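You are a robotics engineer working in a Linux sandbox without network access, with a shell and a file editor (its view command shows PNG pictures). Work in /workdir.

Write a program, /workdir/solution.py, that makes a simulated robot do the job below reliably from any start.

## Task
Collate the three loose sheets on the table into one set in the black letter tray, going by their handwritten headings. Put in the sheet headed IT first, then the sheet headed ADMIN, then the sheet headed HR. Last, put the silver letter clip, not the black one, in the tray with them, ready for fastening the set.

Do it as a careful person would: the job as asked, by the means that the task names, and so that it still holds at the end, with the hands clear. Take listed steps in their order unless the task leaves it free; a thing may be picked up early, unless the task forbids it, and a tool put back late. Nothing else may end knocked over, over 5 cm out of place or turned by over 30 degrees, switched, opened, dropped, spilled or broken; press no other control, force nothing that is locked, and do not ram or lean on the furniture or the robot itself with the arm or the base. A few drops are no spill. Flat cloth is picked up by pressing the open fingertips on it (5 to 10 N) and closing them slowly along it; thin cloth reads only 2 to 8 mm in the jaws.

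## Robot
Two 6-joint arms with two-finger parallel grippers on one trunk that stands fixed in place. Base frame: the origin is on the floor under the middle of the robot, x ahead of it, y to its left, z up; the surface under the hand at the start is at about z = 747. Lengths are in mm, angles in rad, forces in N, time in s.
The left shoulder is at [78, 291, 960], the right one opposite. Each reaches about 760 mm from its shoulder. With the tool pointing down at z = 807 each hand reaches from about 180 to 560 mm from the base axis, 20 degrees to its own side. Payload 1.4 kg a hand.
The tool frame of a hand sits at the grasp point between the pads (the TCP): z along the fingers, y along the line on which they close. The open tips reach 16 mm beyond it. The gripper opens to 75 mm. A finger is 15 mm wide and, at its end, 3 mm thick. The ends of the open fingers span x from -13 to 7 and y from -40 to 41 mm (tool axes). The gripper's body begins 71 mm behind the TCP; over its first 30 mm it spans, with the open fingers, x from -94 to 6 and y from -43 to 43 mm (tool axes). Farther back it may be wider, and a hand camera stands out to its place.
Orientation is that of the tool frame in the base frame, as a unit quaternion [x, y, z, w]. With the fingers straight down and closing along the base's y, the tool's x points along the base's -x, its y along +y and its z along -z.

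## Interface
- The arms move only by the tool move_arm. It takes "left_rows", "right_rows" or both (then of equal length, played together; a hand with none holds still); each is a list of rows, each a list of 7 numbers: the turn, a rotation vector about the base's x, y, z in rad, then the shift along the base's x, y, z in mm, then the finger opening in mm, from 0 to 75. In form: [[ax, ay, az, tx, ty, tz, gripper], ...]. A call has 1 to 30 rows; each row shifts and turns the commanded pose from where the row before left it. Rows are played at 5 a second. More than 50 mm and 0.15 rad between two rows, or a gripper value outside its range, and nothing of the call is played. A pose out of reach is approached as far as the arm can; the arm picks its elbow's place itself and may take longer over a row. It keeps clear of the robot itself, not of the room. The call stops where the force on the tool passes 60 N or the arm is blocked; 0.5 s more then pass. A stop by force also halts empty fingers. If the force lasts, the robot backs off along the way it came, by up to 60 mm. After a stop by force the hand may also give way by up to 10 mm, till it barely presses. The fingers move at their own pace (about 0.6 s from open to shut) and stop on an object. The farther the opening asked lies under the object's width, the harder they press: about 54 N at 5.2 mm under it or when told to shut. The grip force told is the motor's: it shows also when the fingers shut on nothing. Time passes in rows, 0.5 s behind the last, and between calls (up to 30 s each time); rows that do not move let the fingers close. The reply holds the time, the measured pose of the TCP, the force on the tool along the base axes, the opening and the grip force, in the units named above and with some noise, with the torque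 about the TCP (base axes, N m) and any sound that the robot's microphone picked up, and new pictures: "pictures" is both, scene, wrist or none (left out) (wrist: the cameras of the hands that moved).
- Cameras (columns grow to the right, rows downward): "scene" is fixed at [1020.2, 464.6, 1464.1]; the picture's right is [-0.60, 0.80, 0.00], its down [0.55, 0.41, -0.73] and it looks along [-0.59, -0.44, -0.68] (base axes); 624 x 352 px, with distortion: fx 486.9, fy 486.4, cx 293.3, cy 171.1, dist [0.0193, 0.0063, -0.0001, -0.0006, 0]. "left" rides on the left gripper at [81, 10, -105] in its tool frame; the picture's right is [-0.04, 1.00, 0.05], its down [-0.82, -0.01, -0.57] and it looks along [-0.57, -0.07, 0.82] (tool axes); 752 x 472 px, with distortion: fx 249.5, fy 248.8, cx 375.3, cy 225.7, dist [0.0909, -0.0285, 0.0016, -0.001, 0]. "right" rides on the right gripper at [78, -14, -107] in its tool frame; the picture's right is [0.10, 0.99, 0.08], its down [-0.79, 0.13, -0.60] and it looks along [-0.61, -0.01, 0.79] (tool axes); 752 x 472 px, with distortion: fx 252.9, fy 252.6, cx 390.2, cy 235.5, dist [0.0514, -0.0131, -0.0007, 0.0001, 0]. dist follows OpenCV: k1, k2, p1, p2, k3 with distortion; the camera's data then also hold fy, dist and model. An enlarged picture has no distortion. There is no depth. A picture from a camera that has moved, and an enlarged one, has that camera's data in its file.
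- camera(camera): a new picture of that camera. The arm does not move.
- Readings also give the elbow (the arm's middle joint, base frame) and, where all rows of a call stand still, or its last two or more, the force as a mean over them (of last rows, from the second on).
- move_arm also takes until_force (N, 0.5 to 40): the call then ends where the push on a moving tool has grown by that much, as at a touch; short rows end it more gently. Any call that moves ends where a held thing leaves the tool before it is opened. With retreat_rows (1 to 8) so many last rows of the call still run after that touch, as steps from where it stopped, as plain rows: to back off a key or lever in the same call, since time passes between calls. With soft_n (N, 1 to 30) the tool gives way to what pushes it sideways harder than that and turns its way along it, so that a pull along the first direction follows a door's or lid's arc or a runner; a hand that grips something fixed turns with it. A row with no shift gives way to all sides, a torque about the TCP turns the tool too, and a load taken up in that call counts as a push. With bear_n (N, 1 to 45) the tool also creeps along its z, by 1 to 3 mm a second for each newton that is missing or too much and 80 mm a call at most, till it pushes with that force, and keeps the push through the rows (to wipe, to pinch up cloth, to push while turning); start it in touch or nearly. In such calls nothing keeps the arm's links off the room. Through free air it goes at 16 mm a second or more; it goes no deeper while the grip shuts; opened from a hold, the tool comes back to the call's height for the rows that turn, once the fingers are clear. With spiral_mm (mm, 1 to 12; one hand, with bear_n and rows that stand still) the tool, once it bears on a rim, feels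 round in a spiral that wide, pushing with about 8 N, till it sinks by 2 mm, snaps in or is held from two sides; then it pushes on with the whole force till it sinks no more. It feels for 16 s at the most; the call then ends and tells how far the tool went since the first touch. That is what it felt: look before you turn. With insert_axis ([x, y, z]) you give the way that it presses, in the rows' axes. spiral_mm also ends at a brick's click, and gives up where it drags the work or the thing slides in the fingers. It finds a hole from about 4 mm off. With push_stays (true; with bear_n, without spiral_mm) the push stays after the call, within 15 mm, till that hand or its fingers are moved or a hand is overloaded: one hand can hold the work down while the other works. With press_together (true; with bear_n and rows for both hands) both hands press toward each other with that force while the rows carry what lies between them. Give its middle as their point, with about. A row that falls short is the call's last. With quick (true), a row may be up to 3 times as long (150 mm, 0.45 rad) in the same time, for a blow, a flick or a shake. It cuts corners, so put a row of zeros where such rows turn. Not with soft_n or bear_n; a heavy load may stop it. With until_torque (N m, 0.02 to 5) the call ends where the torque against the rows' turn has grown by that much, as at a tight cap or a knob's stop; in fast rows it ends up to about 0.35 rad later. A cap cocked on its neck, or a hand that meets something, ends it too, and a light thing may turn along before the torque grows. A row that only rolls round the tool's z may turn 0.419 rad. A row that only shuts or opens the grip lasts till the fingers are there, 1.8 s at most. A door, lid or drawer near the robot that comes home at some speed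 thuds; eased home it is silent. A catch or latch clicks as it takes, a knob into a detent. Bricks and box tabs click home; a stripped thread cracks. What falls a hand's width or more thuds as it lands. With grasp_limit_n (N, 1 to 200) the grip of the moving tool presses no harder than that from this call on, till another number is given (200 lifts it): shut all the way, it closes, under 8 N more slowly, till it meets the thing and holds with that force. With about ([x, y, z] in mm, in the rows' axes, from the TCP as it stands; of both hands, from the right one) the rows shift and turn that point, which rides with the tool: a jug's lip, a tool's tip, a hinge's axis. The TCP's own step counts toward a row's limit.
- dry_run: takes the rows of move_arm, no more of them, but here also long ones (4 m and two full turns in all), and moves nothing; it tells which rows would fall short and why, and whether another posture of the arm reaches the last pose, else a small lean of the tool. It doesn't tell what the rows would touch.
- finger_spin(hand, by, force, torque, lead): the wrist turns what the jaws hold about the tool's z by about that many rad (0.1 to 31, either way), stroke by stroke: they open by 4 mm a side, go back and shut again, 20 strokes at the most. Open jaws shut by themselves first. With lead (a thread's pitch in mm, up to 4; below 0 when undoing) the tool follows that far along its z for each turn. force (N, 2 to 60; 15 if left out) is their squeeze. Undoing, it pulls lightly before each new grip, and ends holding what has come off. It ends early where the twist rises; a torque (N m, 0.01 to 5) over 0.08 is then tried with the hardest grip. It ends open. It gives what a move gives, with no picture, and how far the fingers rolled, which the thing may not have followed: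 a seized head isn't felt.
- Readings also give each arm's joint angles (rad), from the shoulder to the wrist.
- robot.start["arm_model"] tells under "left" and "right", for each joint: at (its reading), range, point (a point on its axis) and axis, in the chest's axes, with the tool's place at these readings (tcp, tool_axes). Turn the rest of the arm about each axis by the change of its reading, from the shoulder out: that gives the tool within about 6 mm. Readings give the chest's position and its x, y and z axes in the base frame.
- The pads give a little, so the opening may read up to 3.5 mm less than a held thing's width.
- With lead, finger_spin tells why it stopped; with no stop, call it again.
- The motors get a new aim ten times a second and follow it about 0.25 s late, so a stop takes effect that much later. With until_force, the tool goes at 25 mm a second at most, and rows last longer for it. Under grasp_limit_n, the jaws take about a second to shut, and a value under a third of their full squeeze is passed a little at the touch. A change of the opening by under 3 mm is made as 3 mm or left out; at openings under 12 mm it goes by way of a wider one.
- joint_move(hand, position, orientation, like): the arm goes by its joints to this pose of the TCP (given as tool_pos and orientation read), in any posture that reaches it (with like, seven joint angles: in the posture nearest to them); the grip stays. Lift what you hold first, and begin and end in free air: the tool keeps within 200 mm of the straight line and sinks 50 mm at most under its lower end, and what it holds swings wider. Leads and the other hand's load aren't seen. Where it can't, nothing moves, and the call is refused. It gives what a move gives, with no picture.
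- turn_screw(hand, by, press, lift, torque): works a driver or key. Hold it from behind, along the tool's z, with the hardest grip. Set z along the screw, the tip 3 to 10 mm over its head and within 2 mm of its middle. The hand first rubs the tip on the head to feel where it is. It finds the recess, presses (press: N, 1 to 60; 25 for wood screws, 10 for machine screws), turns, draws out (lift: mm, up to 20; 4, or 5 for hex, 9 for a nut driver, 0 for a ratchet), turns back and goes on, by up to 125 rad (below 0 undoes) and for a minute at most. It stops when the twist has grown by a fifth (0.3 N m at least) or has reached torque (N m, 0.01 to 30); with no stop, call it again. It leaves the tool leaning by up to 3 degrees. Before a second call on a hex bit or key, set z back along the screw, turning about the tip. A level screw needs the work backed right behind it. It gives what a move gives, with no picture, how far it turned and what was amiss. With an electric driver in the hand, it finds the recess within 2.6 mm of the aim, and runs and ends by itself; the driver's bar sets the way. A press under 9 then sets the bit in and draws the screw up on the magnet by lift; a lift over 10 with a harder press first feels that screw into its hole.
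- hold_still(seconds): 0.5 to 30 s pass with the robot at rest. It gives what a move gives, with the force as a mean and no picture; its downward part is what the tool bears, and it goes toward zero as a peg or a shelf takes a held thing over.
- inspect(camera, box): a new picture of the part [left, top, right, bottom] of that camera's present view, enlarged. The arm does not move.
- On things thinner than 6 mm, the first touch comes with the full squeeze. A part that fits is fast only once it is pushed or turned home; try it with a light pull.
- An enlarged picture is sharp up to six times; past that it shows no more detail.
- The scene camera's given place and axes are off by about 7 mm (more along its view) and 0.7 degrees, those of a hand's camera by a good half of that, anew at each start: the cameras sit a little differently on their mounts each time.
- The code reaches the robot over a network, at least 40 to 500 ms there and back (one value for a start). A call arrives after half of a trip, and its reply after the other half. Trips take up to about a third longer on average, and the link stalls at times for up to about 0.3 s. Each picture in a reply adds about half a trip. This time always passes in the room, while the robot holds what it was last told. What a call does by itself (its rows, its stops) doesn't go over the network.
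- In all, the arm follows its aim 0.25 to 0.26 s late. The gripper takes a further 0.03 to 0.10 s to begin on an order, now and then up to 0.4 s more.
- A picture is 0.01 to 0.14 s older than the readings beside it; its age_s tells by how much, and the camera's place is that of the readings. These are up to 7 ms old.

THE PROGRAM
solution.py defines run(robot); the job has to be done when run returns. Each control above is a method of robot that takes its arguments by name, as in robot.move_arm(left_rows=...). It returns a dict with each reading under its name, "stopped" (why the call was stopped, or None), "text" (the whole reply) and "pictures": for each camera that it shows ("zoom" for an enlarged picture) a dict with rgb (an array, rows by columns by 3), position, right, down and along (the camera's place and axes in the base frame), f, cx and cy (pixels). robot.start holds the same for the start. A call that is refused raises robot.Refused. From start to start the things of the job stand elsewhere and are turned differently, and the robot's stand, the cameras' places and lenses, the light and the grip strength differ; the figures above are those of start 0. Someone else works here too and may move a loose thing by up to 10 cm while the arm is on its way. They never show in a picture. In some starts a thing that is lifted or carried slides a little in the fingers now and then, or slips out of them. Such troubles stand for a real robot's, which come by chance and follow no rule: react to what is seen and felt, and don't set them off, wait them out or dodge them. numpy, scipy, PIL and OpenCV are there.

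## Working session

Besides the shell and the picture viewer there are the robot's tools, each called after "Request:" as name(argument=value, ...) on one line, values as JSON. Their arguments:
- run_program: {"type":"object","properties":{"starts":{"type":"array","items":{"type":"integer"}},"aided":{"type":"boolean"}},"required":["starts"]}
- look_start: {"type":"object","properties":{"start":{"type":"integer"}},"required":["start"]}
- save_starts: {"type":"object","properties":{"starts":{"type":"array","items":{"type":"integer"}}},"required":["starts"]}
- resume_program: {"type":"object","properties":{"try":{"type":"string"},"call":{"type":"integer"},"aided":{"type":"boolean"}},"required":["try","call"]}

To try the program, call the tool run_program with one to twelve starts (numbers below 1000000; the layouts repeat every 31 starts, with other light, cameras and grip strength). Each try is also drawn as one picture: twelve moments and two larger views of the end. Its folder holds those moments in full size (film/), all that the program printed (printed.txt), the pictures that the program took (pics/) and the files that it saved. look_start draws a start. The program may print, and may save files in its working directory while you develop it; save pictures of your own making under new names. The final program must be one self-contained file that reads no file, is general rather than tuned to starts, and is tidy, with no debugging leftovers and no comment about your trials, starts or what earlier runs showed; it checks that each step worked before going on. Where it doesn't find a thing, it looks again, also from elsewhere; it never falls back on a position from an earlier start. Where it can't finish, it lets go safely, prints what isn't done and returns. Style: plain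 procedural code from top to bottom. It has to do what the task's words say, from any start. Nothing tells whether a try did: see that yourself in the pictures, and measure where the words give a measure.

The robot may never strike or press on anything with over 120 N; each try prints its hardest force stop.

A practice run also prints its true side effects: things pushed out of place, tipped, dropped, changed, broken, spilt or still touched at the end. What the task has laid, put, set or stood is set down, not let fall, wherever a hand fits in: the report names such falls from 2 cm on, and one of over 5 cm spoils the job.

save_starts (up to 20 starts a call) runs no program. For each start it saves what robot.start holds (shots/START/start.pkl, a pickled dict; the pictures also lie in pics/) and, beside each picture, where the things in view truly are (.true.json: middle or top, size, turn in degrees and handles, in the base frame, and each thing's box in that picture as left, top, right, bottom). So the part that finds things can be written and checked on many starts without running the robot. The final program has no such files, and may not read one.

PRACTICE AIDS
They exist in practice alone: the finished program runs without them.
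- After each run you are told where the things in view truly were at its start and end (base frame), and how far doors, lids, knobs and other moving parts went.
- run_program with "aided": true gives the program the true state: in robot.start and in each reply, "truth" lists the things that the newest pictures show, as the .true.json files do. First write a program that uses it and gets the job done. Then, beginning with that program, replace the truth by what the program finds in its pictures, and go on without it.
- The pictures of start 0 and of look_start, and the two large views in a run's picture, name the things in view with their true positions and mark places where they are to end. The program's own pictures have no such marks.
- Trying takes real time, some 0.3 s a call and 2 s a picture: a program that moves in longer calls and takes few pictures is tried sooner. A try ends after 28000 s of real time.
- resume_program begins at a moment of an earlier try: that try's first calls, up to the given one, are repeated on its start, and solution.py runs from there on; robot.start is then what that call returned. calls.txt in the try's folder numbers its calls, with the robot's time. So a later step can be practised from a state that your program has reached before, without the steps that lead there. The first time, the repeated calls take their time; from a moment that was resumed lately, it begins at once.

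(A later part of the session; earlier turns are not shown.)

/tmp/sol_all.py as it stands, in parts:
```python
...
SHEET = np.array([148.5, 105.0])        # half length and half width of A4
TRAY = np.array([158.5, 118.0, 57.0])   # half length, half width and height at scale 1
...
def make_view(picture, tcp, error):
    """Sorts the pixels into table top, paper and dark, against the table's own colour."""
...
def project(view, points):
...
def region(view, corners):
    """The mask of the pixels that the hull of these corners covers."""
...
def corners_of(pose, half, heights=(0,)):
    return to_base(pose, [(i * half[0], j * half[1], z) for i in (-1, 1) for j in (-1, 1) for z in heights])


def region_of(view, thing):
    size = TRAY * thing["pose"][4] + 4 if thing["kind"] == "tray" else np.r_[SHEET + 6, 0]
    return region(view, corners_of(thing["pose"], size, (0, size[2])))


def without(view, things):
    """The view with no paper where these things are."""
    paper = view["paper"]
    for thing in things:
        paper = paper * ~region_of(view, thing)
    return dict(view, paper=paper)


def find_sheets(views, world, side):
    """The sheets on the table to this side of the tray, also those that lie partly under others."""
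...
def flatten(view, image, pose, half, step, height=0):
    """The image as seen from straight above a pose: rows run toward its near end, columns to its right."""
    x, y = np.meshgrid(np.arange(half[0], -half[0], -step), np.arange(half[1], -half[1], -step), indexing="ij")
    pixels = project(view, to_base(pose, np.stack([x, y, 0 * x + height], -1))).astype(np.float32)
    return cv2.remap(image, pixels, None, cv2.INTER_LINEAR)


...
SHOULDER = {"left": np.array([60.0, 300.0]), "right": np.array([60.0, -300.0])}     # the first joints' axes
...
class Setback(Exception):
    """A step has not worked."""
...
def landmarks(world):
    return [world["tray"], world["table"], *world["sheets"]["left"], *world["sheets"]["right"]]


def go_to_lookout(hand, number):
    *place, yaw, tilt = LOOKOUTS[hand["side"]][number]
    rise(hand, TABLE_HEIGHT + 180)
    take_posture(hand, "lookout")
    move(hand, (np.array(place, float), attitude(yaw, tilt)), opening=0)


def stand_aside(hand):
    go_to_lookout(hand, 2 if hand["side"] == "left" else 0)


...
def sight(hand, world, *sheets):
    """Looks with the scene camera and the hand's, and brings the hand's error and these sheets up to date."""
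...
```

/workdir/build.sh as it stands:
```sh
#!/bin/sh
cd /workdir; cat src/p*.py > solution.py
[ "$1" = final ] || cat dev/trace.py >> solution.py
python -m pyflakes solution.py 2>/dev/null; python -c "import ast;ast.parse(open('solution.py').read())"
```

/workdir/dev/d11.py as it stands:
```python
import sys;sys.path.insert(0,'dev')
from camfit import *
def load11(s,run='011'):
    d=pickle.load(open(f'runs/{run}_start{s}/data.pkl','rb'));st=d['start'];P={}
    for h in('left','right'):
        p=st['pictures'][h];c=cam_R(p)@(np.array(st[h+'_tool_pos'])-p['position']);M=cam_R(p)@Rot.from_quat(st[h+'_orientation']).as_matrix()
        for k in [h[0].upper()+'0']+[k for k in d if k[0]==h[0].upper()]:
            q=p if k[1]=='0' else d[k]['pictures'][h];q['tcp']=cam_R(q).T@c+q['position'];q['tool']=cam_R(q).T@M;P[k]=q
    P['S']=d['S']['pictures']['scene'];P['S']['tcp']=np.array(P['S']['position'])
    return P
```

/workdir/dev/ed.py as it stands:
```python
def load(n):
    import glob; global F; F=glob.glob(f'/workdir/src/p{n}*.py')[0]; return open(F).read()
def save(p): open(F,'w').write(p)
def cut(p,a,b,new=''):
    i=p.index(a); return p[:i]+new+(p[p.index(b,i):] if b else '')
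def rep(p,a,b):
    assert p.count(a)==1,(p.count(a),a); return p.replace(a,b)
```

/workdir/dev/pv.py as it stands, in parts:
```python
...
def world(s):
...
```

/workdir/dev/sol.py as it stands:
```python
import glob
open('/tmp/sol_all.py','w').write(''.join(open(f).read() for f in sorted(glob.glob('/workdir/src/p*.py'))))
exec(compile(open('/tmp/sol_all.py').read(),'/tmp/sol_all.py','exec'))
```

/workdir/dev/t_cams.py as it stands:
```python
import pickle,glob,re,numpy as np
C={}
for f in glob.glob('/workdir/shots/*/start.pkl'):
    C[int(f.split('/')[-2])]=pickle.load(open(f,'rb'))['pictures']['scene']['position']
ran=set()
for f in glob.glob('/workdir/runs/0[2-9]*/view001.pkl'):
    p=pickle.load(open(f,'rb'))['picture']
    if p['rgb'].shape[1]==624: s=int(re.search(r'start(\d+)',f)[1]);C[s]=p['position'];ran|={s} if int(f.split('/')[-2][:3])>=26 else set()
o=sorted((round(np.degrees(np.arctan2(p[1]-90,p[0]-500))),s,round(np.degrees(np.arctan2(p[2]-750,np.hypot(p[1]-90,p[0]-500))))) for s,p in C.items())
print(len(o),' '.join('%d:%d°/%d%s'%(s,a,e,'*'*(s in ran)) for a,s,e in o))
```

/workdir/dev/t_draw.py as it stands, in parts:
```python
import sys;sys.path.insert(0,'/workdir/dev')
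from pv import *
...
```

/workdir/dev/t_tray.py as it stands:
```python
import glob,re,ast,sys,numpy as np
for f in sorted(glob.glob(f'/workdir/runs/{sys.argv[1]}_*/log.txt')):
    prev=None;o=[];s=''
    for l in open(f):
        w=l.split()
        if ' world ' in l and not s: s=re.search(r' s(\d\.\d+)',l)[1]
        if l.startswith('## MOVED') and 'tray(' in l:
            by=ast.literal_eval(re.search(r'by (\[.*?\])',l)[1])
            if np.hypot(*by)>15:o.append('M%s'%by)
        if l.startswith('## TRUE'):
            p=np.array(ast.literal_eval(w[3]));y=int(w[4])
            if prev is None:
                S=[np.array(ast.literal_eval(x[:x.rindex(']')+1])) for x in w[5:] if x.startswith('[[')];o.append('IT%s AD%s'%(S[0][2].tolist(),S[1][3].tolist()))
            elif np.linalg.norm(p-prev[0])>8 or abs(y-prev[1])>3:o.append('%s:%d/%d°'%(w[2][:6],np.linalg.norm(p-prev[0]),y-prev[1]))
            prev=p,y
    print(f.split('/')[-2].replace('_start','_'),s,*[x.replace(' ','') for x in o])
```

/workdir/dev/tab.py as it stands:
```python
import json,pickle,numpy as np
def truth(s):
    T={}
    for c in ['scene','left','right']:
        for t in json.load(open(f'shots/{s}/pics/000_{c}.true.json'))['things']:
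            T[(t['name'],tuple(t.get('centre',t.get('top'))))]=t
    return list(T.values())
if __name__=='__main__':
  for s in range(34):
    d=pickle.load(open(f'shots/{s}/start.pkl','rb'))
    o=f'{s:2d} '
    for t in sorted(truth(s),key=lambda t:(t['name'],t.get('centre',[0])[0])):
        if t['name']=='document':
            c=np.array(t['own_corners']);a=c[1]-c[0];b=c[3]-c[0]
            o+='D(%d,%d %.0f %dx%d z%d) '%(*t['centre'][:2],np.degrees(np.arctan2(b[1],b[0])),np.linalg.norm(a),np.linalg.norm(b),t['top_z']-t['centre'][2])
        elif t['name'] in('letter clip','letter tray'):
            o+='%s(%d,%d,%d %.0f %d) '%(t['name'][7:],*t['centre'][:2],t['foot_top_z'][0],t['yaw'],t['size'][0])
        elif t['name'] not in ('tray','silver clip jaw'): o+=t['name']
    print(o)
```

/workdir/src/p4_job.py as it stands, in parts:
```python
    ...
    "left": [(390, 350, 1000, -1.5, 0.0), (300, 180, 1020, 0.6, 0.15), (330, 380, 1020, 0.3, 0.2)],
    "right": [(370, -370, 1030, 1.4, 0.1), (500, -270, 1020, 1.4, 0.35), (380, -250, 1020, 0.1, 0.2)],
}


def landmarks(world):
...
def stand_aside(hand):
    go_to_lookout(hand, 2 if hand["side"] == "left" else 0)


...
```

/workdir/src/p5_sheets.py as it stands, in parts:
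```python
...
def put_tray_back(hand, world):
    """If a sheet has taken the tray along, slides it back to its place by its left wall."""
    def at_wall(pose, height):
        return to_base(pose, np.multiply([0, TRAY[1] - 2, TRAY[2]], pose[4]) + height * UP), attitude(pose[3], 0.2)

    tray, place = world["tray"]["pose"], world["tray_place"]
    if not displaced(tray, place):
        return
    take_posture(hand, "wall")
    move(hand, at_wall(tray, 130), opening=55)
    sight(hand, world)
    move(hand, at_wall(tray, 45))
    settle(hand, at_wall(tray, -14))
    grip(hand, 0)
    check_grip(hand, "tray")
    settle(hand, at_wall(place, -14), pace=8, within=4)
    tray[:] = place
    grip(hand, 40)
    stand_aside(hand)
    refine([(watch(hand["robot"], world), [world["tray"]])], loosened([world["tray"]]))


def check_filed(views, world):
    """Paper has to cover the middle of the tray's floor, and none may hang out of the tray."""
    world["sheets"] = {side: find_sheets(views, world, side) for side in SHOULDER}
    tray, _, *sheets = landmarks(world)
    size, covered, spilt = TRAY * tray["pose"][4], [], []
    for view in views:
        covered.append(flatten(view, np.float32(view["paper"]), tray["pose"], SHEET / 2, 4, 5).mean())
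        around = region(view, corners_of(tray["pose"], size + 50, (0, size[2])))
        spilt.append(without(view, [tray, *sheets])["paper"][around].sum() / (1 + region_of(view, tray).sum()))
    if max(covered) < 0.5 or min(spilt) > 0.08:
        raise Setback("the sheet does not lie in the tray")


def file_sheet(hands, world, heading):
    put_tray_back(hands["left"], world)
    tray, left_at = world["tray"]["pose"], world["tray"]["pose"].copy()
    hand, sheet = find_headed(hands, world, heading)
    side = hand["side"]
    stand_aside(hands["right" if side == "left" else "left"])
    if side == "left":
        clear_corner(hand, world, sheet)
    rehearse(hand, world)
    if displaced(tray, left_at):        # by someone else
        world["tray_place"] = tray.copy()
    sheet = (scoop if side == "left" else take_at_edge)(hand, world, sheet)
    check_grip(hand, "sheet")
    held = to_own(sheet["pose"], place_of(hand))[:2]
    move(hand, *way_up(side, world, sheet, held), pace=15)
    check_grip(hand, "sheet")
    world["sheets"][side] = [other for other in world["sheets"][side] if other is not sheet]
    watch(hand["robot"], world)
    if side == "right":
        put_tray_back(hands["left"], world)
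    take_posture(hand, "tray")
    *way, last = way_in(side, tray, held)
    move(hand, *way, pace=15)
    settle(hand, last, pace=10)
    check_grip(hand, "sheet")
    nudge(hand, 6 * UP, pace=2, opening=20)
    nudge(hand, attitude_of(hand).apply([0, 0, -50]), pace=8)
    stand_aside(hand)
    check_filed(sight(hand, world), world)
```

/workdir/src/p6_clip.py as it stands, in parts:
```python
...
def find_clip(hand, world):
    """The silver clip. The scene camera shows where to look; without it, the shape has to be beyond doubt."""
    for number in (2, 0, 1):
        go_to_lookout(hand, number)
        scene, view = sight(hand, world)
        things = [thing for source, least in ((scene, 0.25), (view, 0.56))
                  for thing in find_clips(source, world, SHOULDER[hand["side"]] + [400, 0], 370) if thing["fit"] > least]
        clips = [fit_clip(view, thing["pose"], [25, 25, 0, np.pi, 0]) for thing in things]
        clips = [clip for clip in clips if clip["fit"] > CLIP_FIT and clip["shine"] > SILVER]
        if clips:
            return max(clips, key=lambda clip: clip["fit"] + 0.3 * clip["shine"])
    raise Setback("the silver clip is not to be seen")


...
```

```bash
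cd /workdir; cat > /tmp/e.py <<'E'
import sys;sys.path.insert(0,'/workdir/dev')
from ed import *
p=load(4)
p=rep(p,'''(380, -250, 1020, 0.1, 0.2)],
}
''','''(380, -250, 1020, 0.1, 0.2)],
}
ROUNDS = {"left": (2, 0, 1), "right": (0, 1, 2)}    # the lookouts, from the one where the hand stands aside
''')
p=rep(p,'go_to_lookout(hand, 2 if hand["side"] == "left" else 0)','go_to_lookout(hand, ROUNDS[hand["side"]][0])')
save(p)
p=load(5)
p=cut(p,'def check_filed','def file_sheet','''def shows_filed(view, world):
    """Whether paper covers the middle of the tray's floor, and none hangs out of the tray."""
    tray, _, *sheets = landmarks(world)
    size = TRAY * tray["pose"][4]
    covered = flatten(view, np.float32(view["paper"]), tray["pose"], SHEET / 2, 4, 5).mean()
    spilt = without(view, [tray, *sheets])["paper"][region(view, corners_of(tray["pose"], size + 50, (0, size[2])))]
    return covered > 0.5 and spilt.sum() < 0.08 * region_of(view, tray).sum()


def check_filed(hand, world):
    """An arm may hide the tray, so the hand tries each of its lookouts."""
    for number in ROUNDS[hand["side"]]:
        go_to_lookout(hand, number)
        views = sight(hand, world)
        world["sheets"] = {side: find_sheets(views, world, side) for side in SHOULDER}
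        if any(shows_filed(view, world) for view in views):
            return
    raise Setback("the sheet does not lie in the tray")


''')
p=rep(p,'''    stand_aside(hand)
    check_filed(sight(hand, world), world)
''','''    check_filed(hand, world)
''')
save(p)
p=load(6)
p=rep(p,'for number in (2, 0, 1):','for number in ROUNDS[hand["side"]]:')
save(p)
E
python /tmp/e.py; ./build.sh; sed -i "s/if ' world ' in l and not s:/if ' world ' in l and 'tray' in l and not s:/" dev/t_tray.py
```

```text
(no output)
```

Request:
save_starts(starts=[300,301,302,303,304,305,306,307,308,309,310,311,312,313,314,315,316,317,318,319])

```text
shots/300: start.pkl, pics/000_scene.true.json, pics/000_right.true.json, pics/000_left.true.json
shots/301: start.pkl, pics/000_scene.true.json, pics/000_right.true.json, pics/000_left.true.json
shots/302: start.pkl, pics/000_scene.true.json, pics/000_right.true.json, pics/000_left.true.json
shots/303: start.pkl, pics/000_scene.true.json, pics/000_right.true.json, pics/000_left.true.json
shots/304: start.pkl, pics/000_scene.true.json, pics/000_right.true.json, pics/000_left.true.json
shots/305: start.pkl, pics/000_scene.true.json, pics/000_right.true.json, pics/000_left.true.json
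shots/306: start.pkl, pics/000_scene.true.json, pics/000_right.true.json, pics/000_left.true.json
shots/307: start.pkl, pics/000_scene.true.json, pics/000_right.true.json, pics/000_left.true.json
shots/308: start.pkl, pics/000_scene.true.json, pics/000_right.true.json, pics/000_left.true.json
shots/309: start.pkl, pics/000_scene.true.json, pics/000_right.true.json, pics/000_left.true.json
shots/310: start.pkl, pics/000_scene.true.json, pics/000_right.true.json, pics/000_left.true.json
shots/311: start.pkl, pics/000_scene.true.json, pics/000_right.true.json, pics/000_left.true.json
shots/312: start.pkl, pics/000_scene.true.json, pics/000_right.true.json, pics/000_left.true.json
shots/313: start.pkl, pics/000_scene.true.json, pics/000_right.true.json, pics/000_left.true.json
shots/314: start.pkl, pics/000_scene.true.json, pics/000_right.true.json, pics/000_left.true.json
shots/315: start.pkl, pics/000_scene.true.json, pics/000_right.true.json, pics/000_left.true.json
shots/316: start.pkl, pics/000_scene.true.json, pics/000_right.true.json, pics/000_left.true.json
shots/317: start.pkl, pics/000_scene.true.json, pics/000_right.true.json, pics/000_left.true.json
shots/318: start.pkl, pics/000_scene.true.json, pics/000_right.true.json, pics/000_left.true.json
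shots/319: start.pkl, pics/000_scene.true.json, pics/000_right.true.json, pics/000_left.true.json
```

Request:
save_starts(starts=[320,321,322,323,324,325,326,327,328,329,330,331,332,333,334,335,336,337,338,339])

```text
shots/320: start.pkl, pics/000_scene.true.json, pics/000_right.true.json, pics/000_left.true.json
shots/321: start.pkl, pics/000_scene.true.json, pics/000_right.true.json, pics/000_left.true.json
shots/322: start.pkl, pics/000_scene.true.json, pics/000_right.true.json, pics/000_left.true.json
shots/323: start.pkl, pics/000_scene.true.json, pics/000_right.true.json, pics/000_left.true.json
shots/324: start.pkl, pics/000_scene.true.json, pics/000_right.true.json, pics/000_left.true.json
shots/325: start.pkl, pics/000_scene.true.json, pics/000_right.true.json, pics/000_left.true.json
shots/326: start.pkl, pics/000_scene.true.json, pics/000_right.true.json, pics/000_left.true.json
shots/327: start.pkl, pics/000_scene.true.json, pics/000_right.true.json, pics/000_left.true.json
shots/328: start.pkl, pics/000_scene.true.json, pics/000_right.true.json, pics/000_left.true.json
shots/329: start.pkl, pics/000_scene.true.json, pics/000_right.true.json, pics/000_left.true.json
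shots/330: start.pkl, pics/000_scene.true.json, pics/000_right.true.json, pics/000_left.true.json
shots/331: start.pkl, pics/000_scene.true.json, pics/000_right.true.json, pics/000_left.true.json
shots/332: start.pkl, pics/000_scene.true.json, pics/000_right.true.json, pics/000_left.true.json
shots/333: start.pkl, pics/000_scene.true.json, pics/000_right.true.json, pics/000_left.true.json
shots/334: start.pkl, pics/000_scene.true.json, pics/000_right.true.json, pics/000_left.true.json
shots/335: start.pkl, pics/000_scene.true.json, pics/000_right.true.json, pics/000_left.true.json
shots/336: start.pkl, pics/000_scene.true.json, pics/000_right.true.json, pics/000_left.true.json
shots/337: start.pkl, pics/000_scene.true.json, pics/000_right.true.json, pics/000_left.true.json
shots/338: start.pkl, pics/000_scene.true.json, pics/000_right.true.json, pics/000_left.true.json
shots/339: start.pkl, pics/000_scene.true.json, pics/000_right.true.json, pics/000_left.true.json
```

Request:
save_starts(starts=[340,341,342,343,344,345,346,347,348,349,350,351,352,353,354,355,356,357,358,359])

```text
shots/340: start.pkl, pics/000_scene.true.json, pics/000_right.true.json, pics/000_left.true.json
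shots/341: start.pkl, pics/000_scene.true.json, pics/000_right.true.json, pics/000_left.true.json
shots/342: start.pkl, pics/000_scene.true.json, pics/000_right.true.json, pics/000_left.true.json
shots/343: start.pkl, pics/000_scene.true.json, pics/000_right.true.json, pics/000_left.true.json
shots/344: start.pkl, pics/000_scene.true.json, pics/000_right.true.json, pics/000_left.true.json
shots/345: start.pkl, pics/000_scene.true.json, pics/000_right.true.json, pics/000_left.true.json
shots/346: start.pkl, pics/000_scene.true.json, pics/000_right.true.json, pics/000_left.true.json
shots/347: start.pkl, pics/000_scene.true.json, pics/000_right.true.json, pics/000_left.true.json
shots/348: start.pkl, pics/000_scene.true.json, pics/000_right.true.json, pics/000_left.true.json
shots/349: start.pkl, pics/000_scene.true.json, pics/000_right.true.json, pics/000_left.true.json
shots/350: start.pkl, pics/000_scene.true.json, pics/000_right.true.json, pics/000_left.true.json
shots/351: start.pkl, pics/000_scene.true.json, pics/000_right.true.json, pics/000_left.true.json
shots/352: start.pkl, pics/000_scene.true.json, pics/000_right.true.json, pics/000_left.true.json
shots/353: start.pkl, pics/000_scene.true.json, pics/000_right.true.json, pics/000_left.true.json
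shots/354: start.pkl, pics/000_scene.true.json, pics/000_right.true.json, pics/000_left.true.json
shots/355: start.pkl, pics/000_scene.true.json, pics/000_right.true.json, pics/000_left.true.json
shots/356: start.pkl, pics/000_scene.true.json, pics/000_right.true.json, pics/000_left.true.json
shots/357: start.pkl, pics/000_scene.true.json, pics/000_right.true.json, pics/000_left.true.json
shots/358: start.pkl, pics/000_scene.true.json, pics/000_right.true.json, pics/000_left.true.json
shots/359: start.pkl, pics/000_scene.true.json, pics/000_right.true.json, pics/000_left.true.json
```

Request:
save_starts(starts=[360,361,362,363,364,365,366,367,368,369,370,371,372,373,374,375,376,377,378,379])

```text
shots/360: start.pkl, pics/000_scene.true.json, pics/000_right.true.json, pics/000_left.true.json
shots/361: start.pkl, pics/000_scene.true.json, pics/000_right.true.json, pics/000_left.true.json
shots/362: start.pkl, pics/000_scene.true.json, pics/000_right.true.json, pics/000_left.true.json
shots/363: start.pkl, pics/000_scene.true.json, pics/000_right.true.json, pics/000_left.true.json
shots/364: start.pkl, pics/000_scene.true.json, pics/000_right.true.json, pics/000_left.true.json
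shots/365: start.pkl, pics/000_scene.true.json, pics/000_right.true.json, pics/000_left.true.json
shots/366: start.pkl, pics/000_scene.true.json, pics/000_right.true.json, pics/000_left.true.json
shots/367: start.pkl, pics/000_scene.true.json, pics/000_right.true.json, pics/000_left.true.json
shots/368: start.pkl, pics/000_scene.true.json, pics/000_right.true.json, pics/000_left.true.json
shots/369: start.pkl, pics/000_scene.true.json, pics/000_right.true.json, pics/000_left.true.json
shots/370: start.pkl, pics/000_scene.true.json, pics/000_right.true.json, pics/000_left.true.json
shots/371: start.pkl, pics/000_scene.true.json, pics/000_right.true.json, pics/000_left.true.json
shots/372: start.pkl, pics/000_scene.true.json, pics/000_right.true.json, pics/000_left.true.json
shots/373: start.pkl, pics/000_scene.true.json, pics/000_right.true.json, pics/000_left.true.json
shots/374: start.pkl, pics/000_scene.true.json, pics/000_right.true.json, pics/000_left.true.json
shots/375: start.pkl, pics/000_scene.true.json, pics/000_right.true.json, pics/000_left.true.json
shots/376: start.pkl, pics/000_scene.true.json, pics/000_right.true.json, pics/000_left.true.json
shots/377: start.pkl, pics/000_scene.true.json, pics/000_right.true.json, pics/000_left.true.json
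shots/378: start.pkl, pics/000_scene.true.json, pics/000_right.true.json, pics/000_left.true.json
shots/379: start.pkl, pics/000_scene.true.json, pics/000_right.true.json, pics/000_left.true.json
```

```bash
cd /workdir; export OMP_NUM_THREADS=1; cat > /tmp/c.py <<'E'
import sys;sys.path.insert(0,'/workdir/dev')
from pv import *
import sol as V
R=[]
for s in range(300,380):
    p=pickle.load(open(f'/workdir/shots/{s}/start.pkl','rb'))['pictures']['scene'];q=p['position'];v=V.make_view(p,q,np.zeros(6));T,S,tb,c=world(s)
    b=np.percentile(np.r_[V.flatten(v,v['blue'],S[1]['pose'],V.SHEET*.7,6).ravel()],60);l=np.median(V.flatten(v,p['rgb'][...,1].astype(np.float32),S[1]['pose'],V.SHEET*.7,6))
    px=V.project(v,c['pose'][:3])
    R.append((s,round(np.degrees(np.arctan2(q[1]-90,q[0]-500))),round(float(b),2),round(float(l)),round(min(px[0],px[1],624-px[0],352-px[1]))))
for k,n in ((1,'az'),(2,'blue'),(3,'light'),(4,'clip margin')):
    o=sorted(R,key=lambda r:r[k]);print(n,[(r[0],r[k]) for r in o[:7]],[(r[0],r[k]) for r in o[-7:]])
E
python /tmp/c.py
```

```text
az [(368, -97), (362, -74), (326, -44), (344, -31), (369, -30), (336, -28), (345, -27)] [(355, 101), (349, 118), (305, 121), (337, 123), (367, 123), (329, 124), (341, 128)]
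blue [(361, 0.32), (304, 0.34), (340, 0.34), (337, 0.35), (305, 0.36), (323, 0.36), (357, 0.36)] [(320, 0.47), (309, 0.48), (328, 0.48), (313, 0.49), (334, 0.49), (353, 0.5), (312, 0.52)]
light [(328, 98), (376, 100), (353, 102), (359, 104), (312, 106), (344, 106), (351, 106)] [(360, 140), (366, 140), (304, 146), (372, 148), (320, 151), (345, 159), (354, 166)]
clip margin [(355, 22), (363, 31), (310, 33), (313, 33), (315, 34), (361, 36), (372, 36)] [(358, 170), (373, 170), (336, 171), (343, 172), (375, 172), (347, 175), (351, 176)]
```

```bash
cd /workdir; ./build.sh; grep -c ROUNDS solution.py
```

```text
4
```

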